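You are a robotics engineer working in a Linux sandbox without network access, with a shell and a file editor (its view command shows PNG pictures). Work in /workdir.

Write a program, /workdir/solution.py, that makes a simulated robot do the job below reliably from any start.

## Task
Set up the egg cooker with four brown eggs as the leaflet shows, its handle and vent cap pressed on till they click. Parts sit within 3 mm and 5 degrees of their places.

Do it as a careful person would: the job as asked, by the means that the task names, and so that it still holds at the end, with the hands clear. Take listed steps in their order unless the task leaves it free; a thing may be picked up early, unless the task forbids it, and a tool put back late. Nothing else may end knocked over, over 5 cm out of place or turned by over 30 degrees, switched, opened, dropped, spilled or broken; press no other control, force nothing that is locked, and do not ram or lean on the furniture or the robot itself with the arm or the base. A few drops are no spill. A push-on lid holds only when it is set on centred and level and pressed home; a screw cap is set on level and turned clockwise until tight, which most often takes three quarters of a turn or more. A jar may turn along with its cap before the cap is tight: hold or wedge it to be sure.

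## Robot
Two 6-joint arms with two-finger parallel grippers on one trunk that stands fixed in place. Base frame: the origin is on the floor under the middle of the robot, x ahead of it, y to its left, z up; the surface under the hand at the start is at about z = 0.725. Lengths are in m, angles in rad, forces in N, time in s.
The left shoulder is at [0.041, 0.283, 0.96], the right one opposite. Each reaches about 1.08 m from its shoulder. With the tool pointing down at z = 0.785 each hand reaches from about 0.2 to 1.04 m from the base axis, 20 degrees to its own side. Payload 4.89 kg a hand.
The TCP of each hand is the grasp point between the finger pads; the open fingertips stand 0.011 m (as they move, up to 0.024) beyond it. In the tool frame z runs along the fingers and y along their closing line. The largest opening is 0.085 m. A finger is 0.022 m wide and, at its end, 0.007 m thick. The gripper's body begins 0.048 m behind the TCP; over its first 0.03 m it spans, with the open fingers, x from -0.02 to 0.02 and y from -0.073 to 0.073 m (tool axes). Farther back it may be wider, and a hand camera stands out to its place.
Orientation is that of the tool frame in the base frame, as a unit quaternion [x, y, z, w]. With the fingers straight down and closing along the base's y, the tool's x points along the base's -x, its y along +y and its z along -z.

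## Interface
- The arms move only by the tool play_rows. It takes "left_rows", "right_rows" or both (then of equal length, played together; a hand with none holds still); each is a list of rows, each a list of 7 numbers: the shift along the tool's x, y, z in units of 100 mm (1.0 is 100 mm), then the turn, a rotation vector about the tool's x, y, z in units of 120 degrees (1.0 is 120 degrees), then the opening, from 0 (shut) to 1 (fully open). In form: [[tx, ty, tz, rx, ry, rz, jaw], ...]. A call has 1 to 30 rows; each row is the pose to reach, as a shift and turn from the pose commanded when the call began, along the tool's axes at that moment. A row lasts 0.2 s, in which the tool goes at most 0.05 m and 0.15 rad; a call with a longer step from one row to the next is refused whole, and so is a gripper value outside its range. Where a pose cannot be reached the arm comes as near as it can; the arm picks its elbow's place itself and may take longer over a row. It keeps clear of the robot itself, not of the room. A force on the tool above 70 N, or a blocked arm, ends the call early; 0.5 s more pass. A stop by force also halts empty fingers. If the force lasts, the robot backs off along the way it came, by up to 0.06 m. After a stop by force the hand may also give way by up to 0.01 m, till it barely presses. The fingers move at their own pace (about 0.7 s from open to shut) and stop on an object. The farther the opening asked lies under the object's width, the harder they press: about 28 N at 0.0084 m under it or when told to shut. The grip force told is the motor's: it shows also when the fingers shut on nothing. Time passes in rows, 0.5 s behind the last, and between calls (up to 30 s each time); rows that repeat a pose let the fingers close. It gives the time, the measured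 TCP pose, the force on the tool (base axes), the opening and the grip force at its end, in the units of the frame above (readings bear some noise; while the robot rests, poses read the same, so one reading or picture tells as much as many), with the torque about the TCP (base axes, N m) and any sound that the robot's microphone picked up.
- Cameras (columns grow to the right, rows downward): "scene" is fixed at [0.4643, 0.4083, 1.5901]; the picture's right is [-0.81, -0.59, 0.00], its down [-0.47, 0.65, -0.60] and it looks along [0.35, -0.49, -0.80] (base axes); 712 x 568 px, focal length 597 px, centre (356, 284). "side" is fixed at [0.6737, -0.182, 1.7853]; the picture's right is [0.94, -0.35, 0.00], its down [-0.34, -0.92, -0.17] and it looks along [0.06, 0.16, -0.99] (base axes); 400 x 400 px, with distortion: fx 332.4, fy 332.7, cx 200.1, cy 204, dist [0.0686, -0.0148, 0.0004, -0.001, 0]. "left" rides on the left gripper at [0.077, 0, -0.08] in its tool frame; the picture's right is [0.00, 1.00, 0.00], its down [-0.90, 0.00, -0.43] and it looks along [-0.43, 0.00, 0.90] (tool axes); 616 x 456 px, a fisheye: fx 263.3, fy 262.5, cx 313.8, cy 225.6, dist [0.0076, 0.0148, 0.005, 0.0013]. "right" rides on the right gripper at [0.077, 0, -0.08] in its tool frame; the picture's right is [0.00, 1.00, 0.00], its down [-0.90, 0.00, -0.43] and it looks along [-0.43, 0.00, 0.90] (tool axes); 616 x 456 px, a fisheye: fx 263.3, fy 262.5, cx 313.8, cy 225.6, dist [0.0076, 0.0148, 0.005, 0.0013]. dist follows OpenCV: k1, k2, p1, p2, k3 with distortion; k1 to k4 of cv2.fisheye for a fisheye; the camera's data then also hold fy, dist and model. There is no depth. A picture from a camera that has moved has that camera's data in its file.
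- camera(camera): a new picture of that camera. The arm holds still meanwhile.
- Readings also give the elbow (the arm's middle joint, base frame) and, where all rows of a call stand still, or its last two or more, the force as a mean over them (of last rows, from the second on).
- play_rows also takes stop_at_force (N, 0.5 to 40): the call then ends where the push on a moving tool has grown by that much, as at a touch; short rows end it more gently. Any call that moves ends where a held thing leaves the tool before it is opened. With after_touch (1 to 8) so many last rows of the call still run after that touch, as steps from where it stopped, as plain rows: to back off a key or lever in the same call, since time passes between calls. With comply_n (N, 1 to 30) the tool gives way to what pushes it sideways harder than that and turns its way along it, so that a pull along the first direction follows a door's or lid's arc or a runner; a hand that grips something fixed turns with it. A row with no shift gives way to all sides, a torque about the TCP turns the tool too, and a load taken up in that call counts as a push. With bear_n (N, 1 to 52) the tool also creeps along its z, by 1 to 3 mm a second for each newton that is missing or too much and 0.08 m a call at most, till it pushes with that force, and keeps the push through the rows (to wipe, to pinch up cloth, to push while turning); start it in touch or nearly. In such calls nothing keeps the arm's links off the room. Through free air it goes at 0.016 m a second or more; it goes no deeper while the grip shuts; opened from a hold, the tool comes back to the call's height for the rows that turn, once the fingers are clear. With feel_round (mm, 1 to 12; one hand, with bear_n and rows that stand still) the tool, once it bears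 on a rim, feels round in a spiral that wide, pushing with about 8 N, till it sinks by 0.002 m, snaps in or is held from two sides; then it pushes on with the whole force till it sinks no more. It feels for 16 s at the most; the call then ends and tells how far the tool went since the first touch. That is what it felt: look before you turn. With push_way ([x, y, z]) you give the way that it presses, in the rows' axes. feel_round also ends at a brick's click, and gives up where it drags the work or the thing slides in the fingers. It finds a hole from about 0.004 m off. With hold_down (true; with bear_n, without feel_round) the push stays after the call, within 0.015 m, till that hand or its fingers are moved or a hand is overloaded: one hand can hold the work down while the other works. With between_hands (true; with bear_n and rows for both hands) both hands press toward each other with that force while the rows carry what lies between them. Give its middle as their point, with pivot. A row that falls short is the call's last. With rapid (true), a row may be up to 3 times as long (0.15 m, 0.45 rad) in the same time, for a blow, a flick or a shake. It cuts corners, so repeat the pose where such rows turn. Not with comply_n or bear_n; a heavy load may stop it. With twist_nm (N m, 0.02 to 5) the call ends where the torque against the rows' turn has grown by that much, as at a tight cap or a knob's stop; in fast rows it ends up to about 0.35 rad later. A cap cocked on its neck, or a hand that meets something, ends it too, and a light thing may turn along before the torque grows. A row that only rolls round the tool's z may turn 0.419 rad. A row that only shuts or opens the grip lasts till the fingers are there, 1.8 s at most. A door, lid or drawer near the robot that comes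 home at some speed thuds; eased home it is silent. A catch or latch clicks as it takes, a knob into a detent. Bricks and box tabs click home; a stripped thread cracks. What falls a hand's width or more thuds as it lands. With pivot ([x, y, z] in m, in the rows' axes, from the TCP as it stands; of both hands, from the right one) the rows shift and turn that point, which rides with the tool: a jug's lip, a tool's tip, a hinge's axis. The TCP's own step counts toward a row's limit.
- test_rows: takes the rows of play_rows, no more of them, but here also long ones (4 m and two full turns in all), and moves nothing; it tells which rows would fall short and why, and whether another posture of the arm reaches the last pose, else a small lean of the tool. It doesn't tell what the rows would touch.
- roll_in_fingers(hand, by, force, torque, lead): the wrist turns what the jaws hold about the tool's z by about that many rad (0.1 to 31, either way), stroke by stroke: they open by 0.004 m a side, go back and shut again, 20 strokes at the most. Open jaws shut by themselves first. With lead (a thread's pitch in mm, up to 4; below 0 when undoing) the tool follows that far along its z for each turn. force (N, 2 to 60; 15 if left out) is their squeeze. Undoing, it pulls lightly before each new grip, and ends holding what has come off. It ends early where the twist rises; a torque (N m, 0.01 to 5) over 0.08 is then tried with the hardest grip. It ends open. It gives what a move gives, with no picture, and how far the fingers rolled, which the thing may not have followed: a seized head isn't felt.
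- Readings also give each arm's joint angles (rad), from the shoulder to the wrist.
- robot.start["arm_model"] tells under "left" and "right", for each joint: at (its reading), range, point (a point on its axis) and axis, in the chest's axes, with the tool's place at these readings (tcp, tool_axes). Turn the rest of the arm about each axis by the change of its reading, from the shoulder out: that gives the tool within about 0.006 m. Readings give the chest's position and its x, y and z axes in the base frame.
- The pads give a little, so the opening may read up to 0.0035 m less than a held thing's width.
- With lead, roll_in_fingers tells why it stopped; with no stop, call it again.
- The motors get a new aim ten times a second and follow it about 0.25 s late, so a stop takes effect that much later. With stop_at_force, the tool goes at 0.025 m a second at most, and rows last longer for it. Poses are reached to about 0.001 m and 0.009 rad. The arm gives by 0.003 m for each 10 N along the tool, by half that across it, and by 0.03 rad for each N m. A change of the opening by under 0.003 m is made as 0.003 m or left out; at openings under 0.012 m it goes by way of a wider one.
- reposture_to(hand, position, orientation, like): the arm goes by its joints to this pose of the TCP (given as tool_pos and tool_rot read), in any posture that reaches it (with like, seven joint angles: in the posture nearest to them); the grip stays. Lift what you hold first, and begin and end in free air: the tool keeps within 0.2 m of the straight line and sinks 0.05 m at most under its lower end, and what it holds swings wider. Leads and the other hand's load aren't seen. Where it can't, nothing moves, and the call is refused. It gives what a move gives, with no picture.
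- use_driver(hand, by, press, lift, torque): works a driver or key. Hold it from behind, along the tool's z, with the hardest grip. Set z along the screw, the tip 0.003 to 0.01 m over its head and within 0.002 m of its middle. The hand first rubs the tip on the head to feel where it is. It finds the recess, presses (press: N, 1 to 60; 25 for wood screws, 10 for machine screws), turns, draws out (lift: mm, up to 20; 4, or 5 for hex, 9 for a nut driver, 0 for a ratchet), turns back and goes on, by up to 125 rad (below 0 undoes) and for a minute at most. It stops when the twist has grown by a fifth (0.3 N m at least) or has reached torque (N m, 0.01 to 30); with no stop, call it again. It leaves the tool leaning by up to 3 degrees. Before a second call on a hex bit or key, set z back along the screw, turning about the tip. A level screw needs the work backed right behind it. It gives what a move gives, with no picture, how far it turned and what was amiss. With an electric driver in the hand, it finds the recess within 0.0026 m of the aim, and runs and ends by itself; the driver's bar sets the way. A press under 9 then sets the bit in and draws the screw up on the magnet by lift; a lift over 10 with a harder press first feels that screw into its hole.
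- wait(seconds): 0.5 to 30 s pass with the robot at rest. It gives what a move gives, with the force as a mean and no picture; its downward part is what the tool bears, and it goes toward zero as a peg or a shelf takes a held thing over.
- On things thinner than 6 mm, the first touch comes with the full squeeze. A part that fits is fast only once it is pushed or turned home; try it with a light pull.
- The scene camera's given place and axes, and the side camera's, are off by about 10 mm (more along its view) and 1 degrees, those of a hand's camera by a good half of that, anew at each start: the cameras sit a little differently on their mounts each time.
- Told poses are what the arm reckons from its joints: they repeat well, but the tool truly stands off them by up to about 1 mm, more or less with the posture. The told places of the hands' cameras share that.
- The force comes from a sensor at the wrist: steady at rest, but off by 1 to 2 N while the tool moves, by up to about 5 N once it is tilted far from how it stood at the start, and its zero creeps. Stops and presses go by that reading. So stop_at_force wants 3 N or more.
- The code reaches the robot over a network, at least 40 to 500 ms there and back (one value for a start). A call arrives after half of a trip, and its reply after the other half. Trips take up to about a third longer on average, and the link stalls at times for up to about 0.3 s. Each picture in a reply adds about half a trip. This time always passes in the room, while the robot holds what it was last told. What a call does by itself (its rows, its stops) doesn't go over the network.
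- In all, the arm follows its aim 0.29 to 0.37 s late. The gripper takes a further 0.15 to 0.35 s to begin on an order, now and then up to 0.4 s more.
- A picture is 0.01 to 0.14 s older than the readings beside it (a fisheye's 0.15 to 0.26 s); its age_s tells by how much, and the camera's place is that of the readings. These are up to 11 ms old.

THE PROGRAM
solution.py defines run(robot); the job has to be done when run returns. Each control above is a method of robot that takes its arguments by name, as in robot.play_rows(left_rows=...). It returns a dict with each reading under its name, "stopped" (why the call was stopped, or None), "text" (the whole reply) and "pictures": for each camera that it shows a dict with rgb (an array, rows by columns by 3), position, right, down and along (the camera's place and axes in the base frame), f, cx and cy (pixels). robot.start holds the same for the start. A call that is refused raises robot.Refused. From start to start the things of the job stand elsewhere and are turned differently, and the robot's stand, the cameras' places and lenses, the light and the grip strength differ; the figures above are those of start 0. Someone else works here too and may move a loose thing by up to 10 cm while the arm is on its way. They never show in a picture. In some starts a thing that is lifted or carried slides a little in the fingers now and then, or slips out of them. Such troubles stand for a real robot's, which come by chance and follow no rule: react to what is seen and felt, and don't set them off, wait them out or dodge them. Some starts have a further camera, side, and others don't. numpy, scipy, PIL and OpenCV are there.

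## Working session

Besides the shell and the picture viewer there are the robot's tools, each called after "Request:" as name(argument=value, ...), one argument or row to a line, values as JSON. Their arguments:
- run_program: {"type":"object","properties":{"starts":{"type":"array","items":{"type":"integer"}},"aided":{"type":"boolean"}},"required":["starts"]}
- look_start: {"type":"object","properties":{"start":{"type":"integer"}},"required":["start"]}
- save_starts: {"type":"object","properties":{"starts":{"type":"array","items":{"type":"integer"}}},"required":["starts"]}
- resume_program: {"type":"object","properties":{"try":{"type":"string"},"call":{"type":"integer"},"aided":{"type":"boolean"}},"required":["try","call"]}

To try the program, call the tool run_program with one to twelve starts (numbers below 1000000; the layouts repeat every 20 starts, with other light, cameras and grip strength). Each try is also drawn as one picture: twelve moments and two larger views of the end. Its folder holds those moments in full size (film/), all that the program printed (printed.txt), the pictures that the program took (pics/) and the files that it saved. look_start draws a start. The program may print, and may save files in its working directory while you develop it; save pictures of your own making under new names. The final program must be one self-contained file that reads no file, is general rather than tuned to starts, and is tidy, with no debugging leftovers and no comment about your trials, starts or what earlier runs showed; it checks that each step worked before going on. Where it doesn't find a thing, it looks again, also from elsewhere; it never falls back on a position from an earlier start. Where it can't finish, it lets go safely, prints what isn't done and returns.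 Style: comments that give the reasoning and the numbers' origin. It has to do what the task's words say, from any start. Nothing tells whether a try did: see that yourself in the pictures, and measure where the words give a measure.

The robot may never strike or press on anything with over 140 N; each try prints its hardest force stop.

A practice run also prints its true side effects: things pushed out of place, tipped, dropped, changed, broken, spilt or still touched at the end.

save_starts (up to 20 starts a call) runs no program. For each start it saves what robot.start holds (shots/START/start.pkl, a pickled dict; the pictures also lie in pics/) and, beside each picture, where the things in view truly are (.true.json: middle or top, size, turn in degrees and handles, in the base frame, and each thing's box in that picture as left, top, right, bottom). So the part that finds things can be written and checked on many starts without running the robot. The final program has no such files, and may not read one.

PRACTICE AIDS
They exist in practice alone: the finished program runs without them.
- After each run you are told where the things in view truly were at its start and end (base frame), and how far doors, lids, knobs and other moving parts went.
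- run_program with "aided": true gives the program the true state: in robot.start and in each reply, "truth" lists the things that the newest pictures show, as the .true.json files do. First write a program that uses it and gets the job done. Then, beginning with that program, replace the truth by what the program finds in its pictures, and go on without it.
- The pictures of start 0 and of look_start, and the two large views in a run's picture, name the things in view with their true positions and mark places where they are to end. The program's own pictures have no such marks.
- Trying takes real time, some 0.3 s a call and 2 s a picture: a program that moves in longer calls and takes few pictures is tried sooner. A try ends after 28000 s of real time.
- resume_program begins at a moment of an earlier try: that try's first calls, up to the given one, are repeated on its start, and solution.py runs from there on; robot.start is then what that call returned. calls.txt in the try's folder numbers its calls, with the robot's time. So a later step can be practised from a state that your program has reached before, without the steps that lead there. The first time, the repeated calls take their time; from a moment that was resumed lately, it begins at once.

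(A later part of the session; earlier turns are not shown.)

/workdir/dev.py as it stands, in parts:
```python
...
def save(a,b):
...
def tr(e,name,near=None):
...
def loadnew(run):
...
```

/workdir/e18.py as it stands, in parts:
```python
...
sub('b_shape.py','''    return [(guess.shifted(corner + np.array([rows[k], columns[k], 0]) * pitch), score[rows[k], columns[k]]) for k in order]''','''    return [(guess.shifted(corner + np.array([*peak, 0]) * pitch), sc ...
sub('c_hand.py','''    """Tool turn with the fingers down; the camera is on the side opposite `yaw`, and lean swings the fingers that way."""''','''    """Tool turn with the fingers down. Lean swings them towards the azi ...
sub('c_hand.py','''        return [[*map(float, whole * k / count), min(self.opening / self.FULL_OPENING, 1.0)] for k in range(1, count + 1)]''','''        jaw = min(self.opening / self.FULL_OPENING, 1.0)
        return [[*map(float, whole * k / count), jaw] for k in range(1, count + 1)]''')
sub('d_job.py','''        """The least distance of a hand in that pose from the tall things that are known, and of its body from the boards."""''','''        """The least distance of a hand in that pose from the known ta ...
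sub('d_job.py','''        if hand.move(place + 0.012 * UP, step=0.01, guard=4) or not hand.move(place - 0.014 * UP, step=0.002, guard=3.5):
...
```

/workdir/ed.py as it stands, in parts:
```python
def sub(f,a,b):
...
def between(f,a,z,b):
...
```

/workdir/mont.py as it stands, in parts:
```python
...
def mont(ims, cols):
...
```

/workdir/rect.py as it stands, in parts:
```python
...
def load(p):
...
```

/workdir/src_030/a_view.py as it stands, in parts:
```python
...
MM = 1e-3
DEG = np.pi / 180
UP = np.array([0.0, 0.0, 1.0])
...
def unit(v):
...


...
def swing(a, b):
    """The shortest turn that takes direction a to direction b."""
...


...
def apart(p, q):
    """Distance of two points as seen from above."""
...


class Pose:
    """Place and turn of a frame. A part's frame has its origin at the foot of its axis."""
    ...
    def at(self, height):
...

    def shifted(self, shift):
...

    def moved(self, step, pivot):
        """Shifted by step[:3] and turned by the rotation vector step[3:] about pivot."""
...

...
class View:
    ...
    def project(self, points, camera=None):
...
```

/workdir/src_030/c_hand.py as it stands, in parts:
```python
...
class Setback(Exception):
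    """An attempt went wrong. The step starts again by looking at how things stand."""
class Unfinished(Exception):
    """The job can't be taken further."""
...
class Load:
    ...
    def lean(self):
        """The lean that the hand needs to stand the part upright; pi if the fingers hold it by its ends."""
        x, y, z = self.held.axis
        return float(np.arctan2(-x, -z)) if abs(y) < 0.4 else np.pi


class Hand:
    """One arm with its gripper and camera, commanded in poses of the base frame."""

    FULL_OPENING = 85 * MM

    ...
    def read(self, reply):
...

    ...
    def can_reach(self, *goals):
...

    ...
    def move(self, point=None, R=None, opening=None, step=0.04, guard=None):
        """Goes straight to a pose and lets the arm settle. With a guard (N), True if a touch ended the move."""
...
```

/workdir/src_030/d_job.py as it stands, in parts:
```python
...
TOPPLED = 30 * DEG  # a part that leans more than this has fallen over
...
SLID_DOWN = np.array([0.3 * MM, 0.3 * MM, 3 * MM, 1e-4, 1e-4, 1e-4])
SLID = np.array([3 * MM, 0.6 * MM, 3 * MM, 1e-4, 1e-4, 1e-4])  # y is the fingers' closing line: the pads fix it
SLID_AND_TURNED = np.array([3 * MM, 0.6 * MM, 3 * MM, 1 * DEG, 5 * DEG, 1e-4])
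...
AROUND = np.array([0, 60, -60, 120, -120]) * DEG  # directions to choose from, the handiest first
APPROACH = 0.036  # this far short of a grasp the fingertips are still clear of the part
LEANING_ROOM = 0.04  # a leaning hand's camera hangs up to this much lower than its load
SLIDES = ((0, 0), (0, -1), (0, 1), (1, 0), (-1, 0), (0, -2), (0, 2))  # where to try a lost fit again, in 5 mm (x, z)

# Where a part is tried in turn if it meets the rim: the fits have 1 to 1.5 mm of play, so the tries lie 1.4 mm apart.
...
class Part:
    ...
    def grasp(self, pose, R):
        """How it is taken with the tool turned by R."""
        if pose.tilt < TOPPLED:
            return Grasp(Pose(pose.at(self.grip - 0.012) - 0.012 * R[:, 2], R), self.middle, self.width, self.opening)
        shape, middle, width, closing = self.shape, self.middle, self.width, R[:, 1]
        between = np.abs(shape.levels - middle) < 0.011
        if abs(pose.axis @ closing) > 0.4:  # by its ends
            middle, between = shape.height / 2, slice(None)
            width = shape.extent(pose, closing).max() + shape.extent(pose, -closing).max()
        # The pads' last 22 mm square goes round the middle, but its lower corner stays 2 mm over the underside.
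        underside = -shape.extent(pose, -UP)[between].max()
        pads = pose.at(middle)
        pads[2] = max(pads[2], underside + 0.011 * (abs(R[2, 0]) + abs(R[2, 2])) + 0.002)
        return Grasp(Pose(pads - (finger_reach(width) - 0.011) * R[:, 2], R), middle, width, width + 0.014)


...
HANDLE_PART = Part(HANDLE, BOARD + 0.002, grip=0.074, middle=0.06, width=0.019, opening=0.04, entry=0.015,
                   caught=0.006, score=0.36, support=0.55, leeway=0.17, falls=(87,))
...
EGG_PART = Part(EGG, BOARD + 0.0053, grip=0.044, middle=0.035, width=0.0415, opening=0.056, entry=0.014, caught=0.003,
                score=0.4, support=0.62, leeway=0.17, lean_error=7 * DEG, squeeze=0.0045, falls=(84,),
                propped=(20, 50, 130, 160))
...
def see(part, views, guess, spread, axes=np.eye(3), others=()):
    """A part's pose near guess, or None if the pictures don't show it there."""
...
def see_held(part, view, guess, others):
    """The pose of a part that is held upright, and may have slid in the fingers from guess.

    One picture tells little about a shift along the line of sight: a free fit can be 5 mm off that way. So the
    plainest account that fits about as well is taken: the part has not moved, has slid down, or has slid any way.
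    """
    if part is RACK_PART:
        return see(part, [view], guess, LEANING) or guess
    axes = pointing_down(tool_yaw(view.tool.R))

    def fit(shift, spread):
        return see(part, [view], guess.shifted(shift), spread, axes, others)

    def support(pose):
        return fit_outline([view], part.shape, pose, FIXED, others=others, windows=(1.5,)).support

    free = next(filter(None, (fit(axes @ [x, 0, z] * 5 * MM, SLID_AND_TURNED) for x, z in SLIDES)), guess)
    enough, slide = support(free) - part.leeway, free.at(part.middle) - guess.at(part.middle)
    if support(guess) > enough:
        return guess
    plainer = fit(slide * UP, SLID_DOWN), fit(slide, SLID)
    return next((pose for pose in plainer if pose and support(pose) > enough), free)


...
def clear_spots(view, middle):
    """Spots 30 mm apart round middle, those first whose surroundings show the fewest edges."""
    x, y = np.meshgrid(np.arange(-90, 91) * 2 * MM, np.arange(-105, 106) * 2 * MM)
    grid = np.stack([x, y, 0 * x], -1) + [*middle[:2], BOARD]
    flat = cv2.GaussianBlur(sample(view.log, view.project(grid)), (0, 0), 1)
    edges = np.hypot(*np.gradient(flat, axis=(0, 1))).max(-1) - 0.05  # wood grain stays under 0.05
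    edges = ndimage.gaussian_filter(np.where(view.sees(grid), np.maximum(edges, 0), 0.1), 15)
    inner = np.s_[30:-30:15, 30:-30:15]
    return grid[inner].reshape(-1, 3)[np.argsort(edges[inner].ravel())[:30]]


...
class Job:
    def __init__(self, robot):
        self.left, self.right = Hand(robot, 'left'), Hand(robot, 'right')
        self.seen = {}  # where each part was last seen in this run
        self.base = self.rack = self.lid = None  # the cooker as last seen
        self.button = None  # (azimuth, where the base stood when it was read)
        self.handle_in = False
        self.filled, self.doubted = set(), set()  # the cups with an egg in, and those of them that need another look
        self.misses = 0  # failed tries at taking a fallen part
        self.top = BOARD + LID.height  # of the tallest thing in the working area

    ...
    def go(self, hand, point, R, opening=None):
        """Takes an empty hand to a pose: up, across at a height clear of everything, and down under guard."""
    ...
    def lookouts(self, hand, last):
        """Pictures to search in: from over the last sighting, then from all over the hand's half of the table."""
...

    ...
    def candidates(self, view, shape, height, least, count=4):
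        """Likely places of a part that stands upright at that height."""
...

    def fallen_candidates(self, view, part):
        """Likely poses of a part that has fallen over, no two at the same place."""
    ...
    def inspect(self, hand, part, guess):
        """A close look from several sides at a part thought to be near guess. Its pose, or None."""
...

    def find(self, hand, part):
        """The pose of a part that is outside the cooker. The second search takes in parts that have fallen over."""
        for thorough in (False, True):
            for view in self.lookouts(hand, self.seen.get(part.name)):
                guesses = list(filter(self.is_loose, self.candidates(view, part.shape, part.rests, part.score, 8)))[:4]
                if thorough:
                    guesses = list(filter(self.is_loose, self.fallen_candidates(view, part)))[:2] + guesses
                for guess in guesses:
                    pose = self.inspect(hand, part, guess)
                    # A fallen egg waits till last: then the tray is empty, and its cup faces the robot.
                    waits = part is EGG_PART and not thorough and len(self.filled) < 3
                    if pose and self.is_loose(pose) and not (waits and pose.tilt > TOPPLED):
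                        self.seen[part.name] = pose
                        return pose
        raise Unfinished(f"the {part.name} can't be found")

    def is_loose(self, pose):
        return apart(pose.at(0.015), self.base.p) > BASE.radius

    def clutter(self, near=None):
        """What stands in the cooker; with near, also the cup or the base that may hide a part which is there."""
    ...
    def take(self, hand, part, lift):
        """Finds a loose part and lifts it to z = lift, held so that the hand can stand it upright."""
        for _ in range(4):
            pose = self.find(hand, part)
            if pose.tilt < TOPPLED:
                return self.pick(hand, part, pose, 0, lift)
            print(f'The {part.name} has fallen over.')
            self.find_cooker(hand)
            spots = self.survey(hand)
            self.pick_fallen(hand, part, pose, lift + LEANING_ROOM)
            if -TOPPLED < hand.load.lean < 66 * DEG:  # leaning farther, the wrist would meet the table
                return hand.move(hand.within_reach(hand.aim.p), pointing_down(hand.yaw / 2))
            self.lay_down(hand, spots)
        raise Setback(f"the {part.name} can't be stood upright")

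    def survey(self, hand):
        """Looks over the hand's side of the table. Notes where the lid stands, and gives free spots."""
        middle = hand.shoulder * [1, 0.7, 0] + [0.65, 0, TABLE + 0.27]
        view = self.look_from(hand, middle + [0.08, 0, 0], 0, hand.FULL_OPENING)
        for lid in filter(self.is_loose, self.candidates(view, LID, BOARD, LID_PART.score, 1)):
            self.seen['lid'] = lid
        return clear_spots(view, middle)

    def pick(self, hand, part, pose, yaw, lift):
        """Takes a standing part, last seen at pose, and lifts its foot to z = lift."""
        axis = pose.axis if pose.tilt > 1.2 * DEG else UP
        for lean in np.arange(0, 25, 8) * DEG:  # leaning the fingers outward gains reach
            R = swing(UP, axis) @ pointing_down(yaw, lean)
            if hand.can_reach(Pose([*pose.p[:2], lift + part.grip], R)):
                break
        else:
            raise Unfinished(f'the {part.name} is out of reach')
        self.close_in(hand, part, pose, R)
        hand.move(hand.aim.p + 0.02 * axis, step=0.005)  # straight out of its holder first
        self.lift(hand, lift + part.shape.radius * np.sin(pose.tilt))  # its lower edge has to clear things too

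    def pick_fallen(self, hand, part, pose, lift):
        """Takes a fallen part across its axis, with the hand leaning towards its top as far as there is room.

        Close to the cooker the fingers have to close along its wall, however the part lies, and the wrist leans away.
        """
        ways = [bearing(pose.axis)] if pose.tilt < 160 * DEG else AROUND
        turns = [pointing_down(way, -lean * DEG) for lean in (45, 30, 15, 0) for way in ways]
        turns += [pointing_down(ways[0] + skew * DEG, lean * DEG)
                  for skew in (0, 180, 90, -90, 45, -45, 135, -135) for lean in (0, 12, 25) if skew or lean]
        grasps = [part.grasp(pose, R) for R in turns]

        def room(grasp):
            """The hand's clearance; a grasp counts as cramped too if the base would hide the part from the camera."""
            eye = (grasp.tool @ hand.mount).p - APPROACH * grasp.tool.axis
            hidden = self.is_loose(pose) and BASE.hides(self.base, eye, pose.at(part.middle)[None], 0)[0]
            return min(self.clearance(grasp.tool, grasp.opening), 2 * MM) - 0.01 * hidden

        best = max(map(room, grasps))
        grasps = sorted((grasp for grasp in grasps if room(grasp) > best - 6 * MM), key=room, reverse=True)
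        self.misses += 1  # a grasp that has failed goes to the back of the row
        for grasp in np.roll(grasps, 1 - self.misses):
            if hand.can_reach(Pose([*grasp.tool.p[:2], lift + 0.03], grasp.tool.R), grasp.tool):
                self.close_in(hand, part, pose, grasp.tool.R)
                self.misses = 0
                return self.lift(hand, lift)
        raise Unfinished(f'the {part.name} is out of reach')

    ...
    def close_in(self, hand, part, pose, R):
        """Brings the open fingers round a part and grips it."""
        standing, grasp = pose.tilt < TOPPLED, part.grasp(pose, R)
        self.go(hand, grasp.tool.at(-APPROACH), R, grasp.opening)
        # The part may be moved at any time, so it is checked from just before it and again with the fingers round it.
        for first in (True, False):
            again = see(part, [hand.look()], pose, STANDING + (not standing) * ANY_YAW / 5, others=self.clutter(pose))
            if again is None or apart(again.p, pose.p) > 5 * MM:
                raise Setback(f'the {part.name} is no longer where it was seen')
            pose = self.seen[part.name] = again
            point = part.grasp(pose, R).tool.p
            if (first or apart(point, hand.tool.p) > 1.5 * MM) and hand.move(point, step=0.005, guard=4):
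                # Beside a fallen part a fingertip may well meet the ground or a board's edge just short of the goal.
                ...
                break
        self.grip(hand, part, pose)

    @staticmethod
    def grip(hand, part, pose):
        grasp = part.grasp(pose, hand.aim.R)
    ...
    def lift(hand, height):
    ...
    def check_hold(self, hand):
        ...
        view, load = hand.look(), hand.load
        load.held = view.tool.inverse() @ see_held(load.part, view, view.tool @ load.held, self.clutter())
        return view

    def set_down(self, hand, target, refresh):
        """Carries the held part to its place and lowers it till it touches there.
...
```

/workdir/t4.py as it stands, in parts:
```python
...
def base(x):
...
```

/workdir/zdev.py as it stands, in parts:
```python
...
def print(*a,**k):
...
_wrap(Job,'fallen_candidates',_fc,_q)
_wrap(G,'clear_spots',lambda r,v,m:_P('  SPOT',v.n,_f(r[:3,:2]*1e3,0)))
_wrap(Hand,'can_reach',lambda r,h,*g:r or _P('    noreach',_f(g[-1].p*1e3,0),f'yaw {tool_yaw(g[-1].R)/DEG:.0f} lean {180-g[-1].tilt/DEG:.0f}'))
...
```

View /workdir/v/a.png

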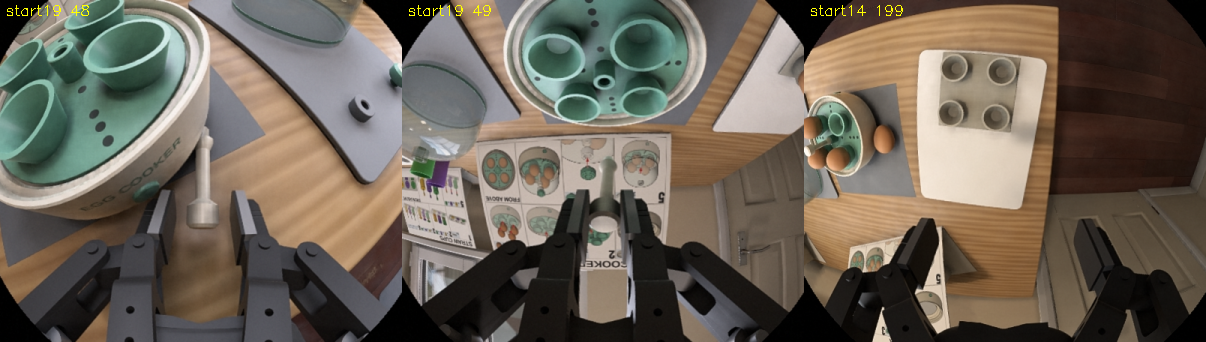

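```bash
cd /workdir && python3 - <<'E'
from ed import sub,between
f='d_job.py'
# a lost in-hand fit is also tried turned
sub(f,"""SLIDES = ((0, 0), (0, -1), (0, 1), (1, 0), (-1, 0), (0, -2), (0, 2))  # where to try a lost fit again, in 5 mm (x, z)
""","""# Where the fit of a held part starts, in turn, till it takes: shifts along the pads and turns between them.
SLIDES = [np.array([x * MM, 0, z * MM, 0, 0, 0]) for z, x in product((0, 5, -5, 10, -10), (0, 5, -5))]
SLIDES += [np.array([0, 0, 0, 0, angle * DEG, 0]) for angle in (12, -12, 24, -24, 36, -36)]
""")
between(f,"    def fit(shift, spread):","    def support(pose):","""    def fit(start, spread):
        return see(part, [view], start, spread, axes, others)

""")
between(f,"    free = next(filter(None, (fit(axes","    if support(guess) > enough:","""    middle = guess.at(part.middle)
    starts = (guess.moved(np.kron(np.eye(2), axes) @ slide, middle) for slide in SLIDES)
    free = next(filter(None, (fit(start, SLID_AND_TURNED) for start in starts)), guess)
    enough, shift = support(free) - part.leeway, free.at(part.middle) - middle
""")
sub(f,"plainer = fit(slide * UP, SLID_DOWN), fit(slide, SLID)","plainer = fit(guess.shifted(shift * UP), SLID_DOWN), fit(guess.shifted(shift), SLID)")
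sub(f,"""view.tool @ load.held, self.clutter())
""","""view.tool @ load.held, self.clutter())
        if not load.can_stand:
            raise Setback(f'the {load.part.name} has turned too far in the fingers')
""")
sub(f,"            if -TOPPLED < hand.load.lean < 66 * DEG:  # leaning farther, the wrist would meet the table\n","            if hand.load.can_stand:\n")
sub('c_hand.py',"""if abs(y) < 0.4 else np.pi
""","""if abs(y) < 0.4 else np.pi

    @property
    def can_stand(self):
        \"\"\"Leaning farther than this, the wrist would meet the table.\"\"\"
        return -30 * DEG < self.lean < 66 * DEG
""")
# spots on the table only
sub(f,"    return grid[inner].reshape(-1, 3)[np.argsort(edges[inner].ravel())[:30]]","    return grid[inner].reshape(-1, 3)[np.argsort(edges[inner].ravel())]")
sub(f,"""        return clear_spots(view, middle)
""","""        # The floor looks free too. The table is sure to reach only as far out as the foot of the rack or lid did.
        outer = self.seen.get('rack' if hand is self.left else 'lid', self.base).p[1]
        width = abs(outer - self.base.p[1]) + 0.05
        return [spot for spot in clear_spots(view, middle) if abs(spot[1] - self.base.p[1]) < max(width, 0.25)][:30]
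""")
# the last sighting of a fallen part is looked at first
between(f,"    def find(self, hand, part):","    def is_loose(",'''    def leads(self, hand, part):
        """Places to inspect for a part, each with whether a fallen one will do. The second search takes those in."""
        last = self.seen.get(part.name)
        if last and last.tilt > TOPPLED:
            yield last, True
        for thorough in (False, True):
            for view in self.lookouts(hand, last):
                guesses = list(filter(self.is_loose, self.candidates(view, part.shape, part.rests, part.score, 8)))[:4]
                if thorough:
                    guesses = list(filter(self.is_loose, self.fallen_candidates(view, part)))[:2] + guesses
                # A fallen egg waits till last: then the tray is empty, and its cup faces the robot.
                yield from product(guesses, [thorough or part is not EGG_PART or len(self.filled) == 3])

    def find(self, hand, part):
        """The pose of a part that is outside the cooker."""
        for guess, may_lie in self.leads(hand, part):
            pose = self.inspect(hand, part, guess)
            if pose and self.is_loose(pose) and (may_lie or pose.tilt < TOPPLED):
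                self.seen[part.name] = pose
                return pose
        raise Unfinished(f"the {part.name} can't be found")

''')
# failed grasps are varied
sub(f,"        self.misses = 0  # failed tries at taking a fallen part","        self.misses = 0  # failed tries in a row at gripping something")
sub(f,"""            if pose.tilt < TOPPLED:
                return self.pick(hand, part, pose, 0, lift)""","""            if pose.tilt < TOPPLED:  # after two misses something may be in the fingers' way, so they turn
                return self.pick(hand, part, pose, AROUND[self.misses // 2 % 3], lift)""")
between(f,"        self.misses += 1  # a grasp that has failed","        raise Unfinished(f'the {part.name} is out of reach')","""        for grasp in np.roll(grasps, -self.misses):  # a grasp that has failed goes to the back of the row
            if hand.can_reach(Pose([*grasp.tool.p[:2], lift + 0.03], grasp.tool.R), grasp.tool):
                self.close_in(hand, part, pose, grasp.tool.R)
                # The base's wall flares by 4 mm, and would catch a part that lies against it and goes straight up.
                away = unit((pose.p - self.base.p) * [1, 1, 0]) * self.is_loose(pose)
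                hand.move(hand.aim.p + 0.06 * UP + 0.012 * away, step=0.012)
                return self.lift(hand, lift)
""")
sub(f,"""        self.go(hand, grasp.tool.at(-APPROACH), R, grasp.opening)
""","""        self.misses += 1
        self.go(hand, grasp.tool.at(-APPROACH), R, grasp.opening)
""")
sub(f,"""            if again is None or apart(again.p, pose.p) > 5 * MM:
""","""            if again is None and not (first or standing):
                break  # the fingers shade a lying part; the width at which they shut will tell if it is there
            if again is None or apart(again.p, pose.p) > 5 * MM:
""")
sub(f,"""                break
        self.grip(hand, part, pose)
""","""                break
        self.grip(hand, part, pose)
        self.misses = 0
""")
E
sed -i 's/_f(r\[:3,:2\]\*1e3,0)))/_f(r[:3,:2]*1e3,0)))\n_wrap(Job,"survey",lambda r,j,h:_P("  SPOTS",len(r),_f(np.array(r)[:4,:2]*1e3,0)))/' zdev.py; ./mk.sh; awk 'length>120' src/*.py; grep -n "blind" src/d_job.py; python3 - <<'E'
import pickle,numpy as np
for k in (0,14):
    S=pickle.load(open(f'/workdir/shots/{k}/start.pkl','rb')); print(S['chest position'],S['arm_model']['left']['point'][:2],S['arm_model']['left']['axis'][:2])
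E
cat > u11.py <<'E'
exec(open('dev.py').read())
np.set_printoptions(precision=0)
V=loadnew('runs/031_start19')
held=Pose([36.4e-3,-0.3e-3,62.9e-3],swing(UP,np.array([-np.sin(43.4*DEG),0,-np.cos(43.4*DEG)])))
for i in (49,50,51):
    v=V[i]; t0=time.time(); p=see_held(HANDLE_PART,v,v.tool@held,()); t=tr(v.e,'rack handle'); print(i,p.tilt/DEG,t['tilt'],(p.at(0.034)-t['centre'])*1e3,time.time()-t0)
ims=[]
for run in sorted(glob.glob('runs/031*')+glob.glob('runs/02[46]*')):
    m=re.search(r'SPOT (\d+)',open(run+'/trace.txt').read()); ms=re.findall(r'SPOT (\d+)',open(run+'/trace.txt').read())
    V=loadnew(run); done=set()
    for i in map(int,ms):
        v=V[i]; side=v.e['side']
        if side in done: continue
        done.add(side); middle=v.tool.p-[0.08,0,0]
        T0=[t for e in V.L[:40] for t in e['truth']]
        outer=[t for t in T0 if t['name']==('egg rack' if side=='left' else 'dome lid')][0]['centre'][1]; by=[t for t in T0 if 'base' in t['name']][-1]['centre'][1]
        S=[s for s in clear_spots(v,middle) if abs(s[1]-by)<max(abs(outer-by)+0.05,0.25)][:30]
        im=v.picture['rgb'].copy()
        for k,s in enumerate(S): cv2.circle(im,tuple(v.project(s).astype(int)),5 if k<4 else 2,(255,0,0) if k<4 else (0,0,255),-1)
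        ims.append(cv2.resize(im[20:320,130:490],None,fx=0.75,fy=0.75,interpolation=cv2.INTER_AREA))
save('v/a.png',mont(ims[-18:],6))
E
python3 u11.py
```

```text
1612 solution.py
607:        blind = hand.load.lean > 20 * DEG  # a leaning hand may not see the place; it has been looked at just before
628:                if not refresh(self.check_hold(hand)) and not blind:
[-0.0001, 0.0, 0.96] [[0.06, 0.42, 0.0], [0.0407, 0.2834, 0.0]] [[0.0, 0.0, -1.0], [0.1402, 0.9901, 0.0]]
[0.0001, -0.0, 0.9598] [[0.06, 0.42, 0.0], [0.0636, 0.282, 0.0]] [[0.0, 0.0, -1.0], [-0.0261, 0.9997, 0.0]]
49 33.59191548570878 35 [-32.  -2.  -0.] 1.3193037509918213
50 14.556446288013827 35 [-22.  -1.  -2.] 1.1126234531402588
51 0.1594247169492874 35 [-15.  -2.  -5.] 1.2659320831298828
```

View /workdir/v/a.png

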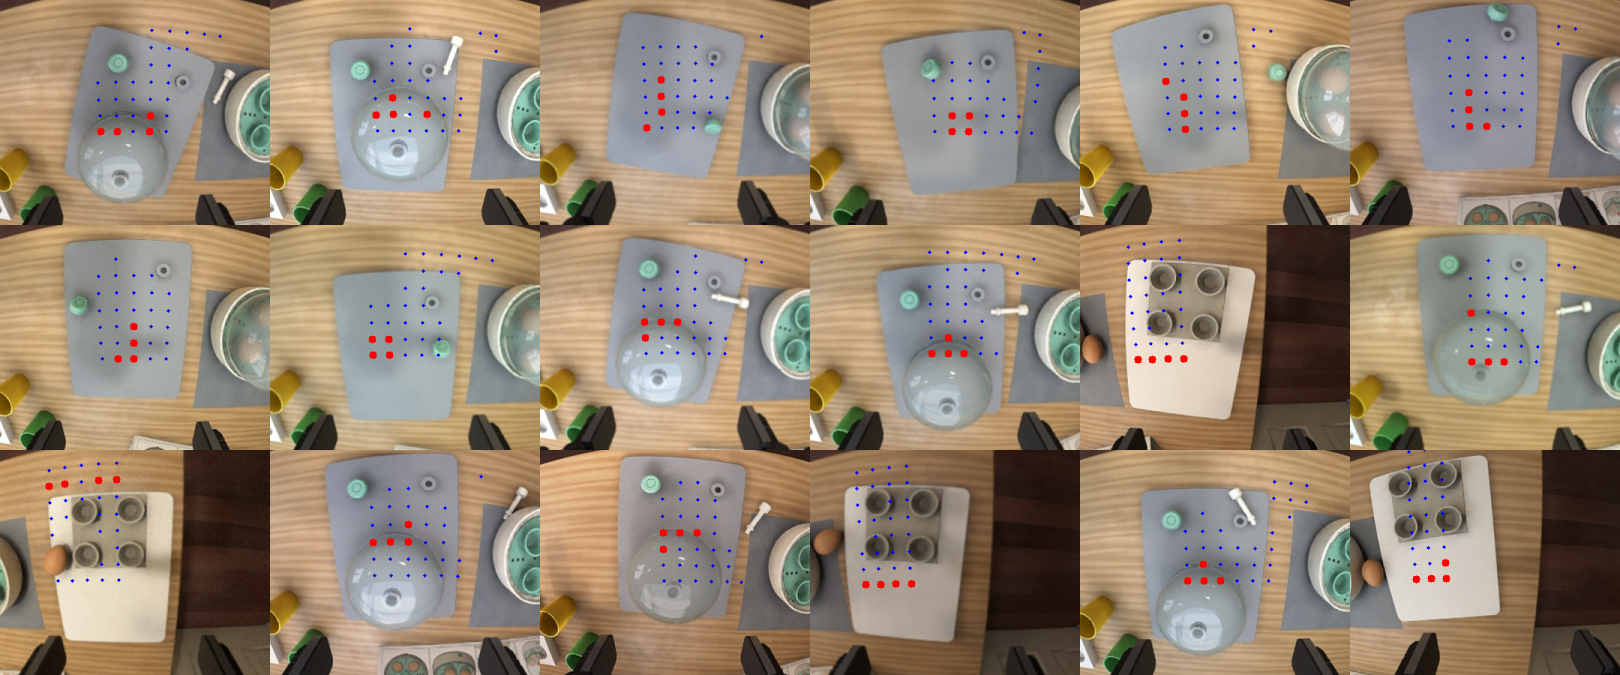

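```bash
cd /workdir && ls && wc -l src/*.py solution.py && diff -u src_030/ src/ | head -300
```

```text
ba.py
cal1.py
cal2.py
capcases.pkl
capcases2.pkl
dev.py
e1.py
e10.py
e11.py
e12.py
e13.py
e14.py
e15.py
e16.py
e17.py
e18.py
e2.py
e3.py
e4.py
e5.py
e6.py
e7.py
e8.py
e9.py
ed.py
eggerr.py
ex1.py
ex2.py
ex3.py
ex4.py
ex5.py
exhead.py
holdcases.pkl
holdseq.pkl
kin.py
lib0.py
mk.sh
mont.py
moves.py
o1.txt
o2.txt
pics
pp.sh
rackoff.py
rect.py
rep.sh
rr.sh
runs
rz.py
shapes.py
shots
show.py
slides.py
slips.py
solution.py
solution_final_028.py
src
src_016
src_018
src_022
src_026
src_030
start0
sub.pkl
t1.py
t10.py
t11.py
t12.py
t13.py
t14.py
t15.py
t16.py
t17.py
t18.py
t19.py
t2.py
t20.py
t21.py
t22.py
t23.py
t24.py
t25.py
t26.py
t27.py
t28.py
t29.py
t3.py
t30.py
t31.py
t32.py
t33.py
t34.py
t35.py
t36.py
t37.py
t38.py
t39.py
t4.py
t40.py
t41.py
t42.py
t43.py
t44.py
t45.py
t46.py
t47.py
t48.py
t49.py
t5.py
t6.py
t7.py
t8.py
t9.py
touches.py
u1.py
u10.py
u11.py
u1b.py
u2.py
u3.py
u4.py
u5.pkl
u5.py
u5a.pkl
u6.py
u6b.py
u7.py
u8.py
u9.py
v
vw.py
yaws.py
zdev.py
zdrop.py
zinj.py
zleaf.py
   310 src/a_view.py
   237 src/b_shape.py
   170 src/c_hand.py
   895 src/d_job.py
  1612 solution.py
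  3224 total
diff -u src_030/c_hand.py src/c_hand.py
--- src_030/c_hand.py	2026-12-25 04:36:01.117985661 +0000
+++ src/c_hand.py	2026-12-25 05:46:44.597373785 +0000
@@ -42,6 +42,11 @@
         x, y, z = self.held.axis
         return float(np.arctan2(-x, -z)) if abs(y) < 0.4 else np.pi
 
+    @property
+    def can_stand(self):
+        """Leaning farther than this, the wrist would meet the table."""
+        return -30 * DEG < self.lean < 66 * DEG
+
 
 class Hand:
     """One arm with its gripper and camera, commanded in poses of the base frame."""
diff -u src_030/d_job.py src/d_job.py
--- src_030/d_job.py	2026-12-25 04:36:01.118073159 +0000
+++ src/d_job.py	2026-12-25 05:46:44.600804222 +0000
@@ -26,7 +26,9 @@
 AROUND = np.array([0, 60, -60, 120, -120]) * DEG  # directions to choose from, the handiest first
 APPROACH = 0.036  # this far short of a grasp the fingertips are still clear of the part
 LEANING_ROOM = 0.04  # a leaning hand's camera hangs up to this much lower than its load
-SLIDES = ((0, 0), (0, -1), (0, 1), (1, 0), (-1, 0), (0, -2), (0, 2))  # where to try a lost fit again, in 5 mm (x, z)
+# Where the fit of a held part starts, in turn, till it takes: shifts along the pads and turns between them.
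+SLIDES = [np.array([x * MM, 0, z * MM, 0, 0, 0]) for z, x in product((0, 5, -5, 10, -10), (0, 5, -5))]
+SLIDES += [np.array([0, 0, 0, 0, angle * DEG, 0]) for angle in (12, -12, 24, -24, 36, -36)]
 
 # Where a part is tried in turn if it meets the rim: the fits have 1 to 1.5 mm of play, so the tries lie 1.4 mm apart.
 PROBES = [[np.zeros(3)], [np.zeros(3)] + [1.4 * MM * heading(k * 60 * DEG) for k in (0, 3, 1, 4, 2, 5)],
@@ -143,17 +145,19 @@
         return see(part, [view], guess, LEANING) or guess
     axes = pointing_down(tool_yaw(view.tool.R))
 
-    def fit(shift, spread):
-        return see(part, [view], guess.shifted(shift), spread, axes, others)
+    def fit(start, spread):
+        return see(part, [view], start, spread, axes, others)
 
     def support(pose):
         return fit_outline([view], part.shape, pose, FIXED, others=others, windows=(1.5,)).support
 
-    free = next(filter(None, (fit(axes @ [x, 0, z] * 5 * MM, SLID_AND_TURNED) for x, z in SLIDES)), guess)
-    enough, slide = support(free) - part.leeway, free.at(part.middle) - guess.at(part.middle)
+    middle = guess.at(part.middle)
+    starts = (guess.moved(np.kron(np.eye(2), axes) @ slide, middle) for slide in SLIDES)
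+    free = next(filter(None, (fit(start, SLID_AND_TURNED) for start in starts)), guess)
+    enough, shift = support(free) - part.leeway, free.at(part.middle) - middle
     if support(guess) > enough:
         return guess
-    plainer = fit(slide * UP, SLID_DOWN), fit(slide, SLID)
+    plainer = fit(guess.shifted(shift * UP), SLID_DOWN), fit(guess.shifted(shift), SLID)
     return next((pose for pose in plainer if pose and support(pose) > enough), free)
 
 
@@ -207,7 +211,7 @@
     edges = np.hypot(*np.gradient(flat, axis=(0, 1))).max(-1) - 0.05  # wood grain stays under 0.05
     edges = ndimage.gaussian_filter(np.where(view.sees(grid), np.maximum(edges, 0), 0.1), 15)
     inner = np.s_[30:-30:15, 30:-30:15]
-    return grid[inner].reshape(-1, 3)[np.argsort(edges[inner].ravel())[:30]]
+    return grid[inner].reshape(-1, 3)[np.argsort(edges[inner].ravel())]
 
 
 def button_azimuth(view, base):
@@ -235,7 +239,7 @@
         self.button = None  # (azimuth, where the base stood when it was read)
         self.handle_in = False
         self.filled, self.doubted = set(), set()  # the cups with an egg in, and those of them that need another look
-        self.misses = 0  # failed tries at taking a fallen part
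+        self.misses = 0  # failed tries in a row at gripping something
         self.top = BOARD + LID.height  # of the tallest thing in the working area
 
     # ------------------------------------------------------------ getting about
@@ -361,20 +365,26 @@
         best = max(filter(None, fits), key=lambda fit: fit.closeness, default=None)
         return best and best.pose
 
-    def find(self, hand, part):
-        """The pose of a part that is outside the cooker. The second search takes in parts that have fallen over."""
+    def leads(self, hand, part):
+        """Places to inspect for a part, each with whether a fallen one will do. The second search takes those in."""
+        last = self.seen.get(part.name)
+        if last and last.tilt > TOPPLED:
+            yield last, True
         for thorough in (False, True):
-            for view in self.lookouts(hand, self.seen.get(part.name)):
+            for view in self.lookouts(hand, last):
                 guesses = list(filter(self.is_loose, self.candidates(view, part.shape, part.rests, part.score, 8)))[:4]
                 if thorough:
                     guesses = list(filter(self.is_loose, self.fallen_candidates(view, part)))[:2] + guesses
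-                for guess in guesses:
-                    pose = self.inspect(hand, part, guess)
-                    # A fallen egg waits till last: then the tray is empty, and its cup faces the robot.
-                    waits = part is EGG_PART and not thorough and len(self.filled) < 3
-                    if pose and self.is_loose(pose) and not (waits and pose.tilt > TOPPLED):
-                        self.seen[part.name] = pose
-                        return pose
+                # A fallen egg waits till last: then the tray is empty, and its cup faces the robot.
+                yield from product(guesses, [thorough or part is not EGG_PART or len(self.filled) == 3])
+
+    def find(self, hand, part):
+        """The pose of a part that is outside the cooker."""
+        for guess, may_lie in self.leads(hand, part):
+            pose = self.inspect(hand, part, guess)
+            if pose and self.is_loose(pose) and (may_lie or pose.tilt < TOPPLED):
+                self.seen[part.name] = pose
+                return pose
         raise Unfinished(f"the {part.name} can't be found")
 
     def is_loose(self, pose):
@@ -458,13 +468,13 @@
         """Finds a loose part and lifts it to z = lift, held so that the hand can stand it upright."""
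         for _ in range(4):
             pose = self.find(hand, part)
-            if pose.tilt < TOPPLED:
-                return self.pick(hand, part, pose, 0, lift)
+            if pose.tilt < TOPPLED:  # after two misses something may be in the fingers' way, so they turn
+                return self.pick(hand, part, pose, AROUND[self.misses // 2 % 3], lift)
             print(f'The {part.name} has fallen over.')
             self.find_cooker(hand)
             spots = self.survey(hand)
             self.pick_fallen(hand, part, pose, lift + LEANING_ROOM)
-            if -TOPPLED < hand.load.lean < 66 * DEG:  # leaning farther, the wrist would meet the table
+            if hand.load.can_stand:
                 return hand.move(hand.within_reach(hand.aim.p), pointing_down(hand.yaw / 2))
             self.lay_down(hand, spots)
         raise Setback(f"the {part.name} can't be stood upright")
@@ -475,7 +485,10 @@
         view = self.look_from(hand, middle + [0.08, 0, 0], 0, hand.FULL_OPENING)
         for lid in filter(self.is_loose, self.candidates(view, LID, BOARD, LID_PART.score, 1)):
             self.seen['lid'] = lid
-        return clear_spots(view, middle)
+        # The floor looks free too. The table is sure to reach only as far out as the foot of the rack or lid did.
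+        outer = self.seen.get('rack' if hand is self.left else 'lid', self.base).p[1]
+        width = abs(outer - self.base.p[1]) + 0.05
+        return [spot for spot in clear_spots(view, middle) if abs(spot[1] - self.base.p[1]) < max(width, 0.25)][:30]
 
     def pick(self, hand, part, pose, yaw, lift):
         """Takes a standing part, last seen at pose, and lifts its foot to z = lift."""
@@ -509,11 +522,12 @@
 
         best = max(map(room, grasps))
         grasps = sorted((grasp for grasp in grasps if room(grasp) > best - 6 * MM), key=room, reverse=True)
-        self.misses += 1  # a grasp that has failed goes to the back of the row
-        for grasp in np.roll(grasps, 1 - self.misses):
+        for grasp in np.roll(grasps, -self.misses):  # a grasp that has failed goes to the back of the row
             if hand.can_reach(Pose([*grasp.tool.p[:2], lift + 0.03], grasp.tool.R), grasp.tool):
                 self.close_in(hand, part, pose, grasp.tool.R)
-                self.misses = 0
+                # The base's wall flares by 4 mm, and would catch a part that lies against it and goes straight up.
+                away = unit((pose.p - self.base.p) * [1, 1, 0]) * self.is_loose(pose)
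+                hand.move(hand.aim.p + 0.06 * UP + 0.012 * away, step=0.012)
                 return self.lift(hand, lift)
         raise Unfinished(f'the {part.name} is out of reach')
 
@@ -541,10 +555,13 @@
     def close_in(self, hand, part, pose, R):
         """Brings the open fingers round a part and grips it."""
         standing, grasp = pose.tilt < TOPPLED, part.grasp(pose, R)
+        self.misses += 1
         self.go(hand, grasp.tool.at(-APPROACH), R, grasp.opening)
         # The part may be moved at any time, so it is checked from just before it and again with the fingers round it.
         for first in (True, False):
             again = see(part, [hand.look()], pose, STANDING + (not standing) * ANY_YAW / 5, others=self.clutter(pose))
+            if again is None and not (first or standing):
+                break  # the fingers shade a lying part; the width at which they shut will tell if it is there
             if again is None or apart(again.p, pose.p) > 5 * MM:
                 raise Setback(f'the {part.name} is no longer where it was seen')
             pose = self.seen[part.name] = again
@@ -556,6 +573,7 @@
                 hand.move(hand.aim.p + 2 * MM * UP)
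                 break
         self.grip(hand, part, pose)
+        self.misses = 0
 
     @staticmethod
     def grip(hand, part, pose):
@@ -575,6 +593,8 @@
         """Takes a picture, and updates from it the pose of the held part. Gives the picture."""
         view, load = hand.look(), hand.load
         load.held = view.tool.inverse() @ see_held(load.part, view, view.tool @ load.held, self.clutter())
+        if not load.can_stand:
+            raise Setback(f'the {load.part.name} has turned too far in the fingers')
         return view
 
     def set_down(self, hand, target, refresh):
```

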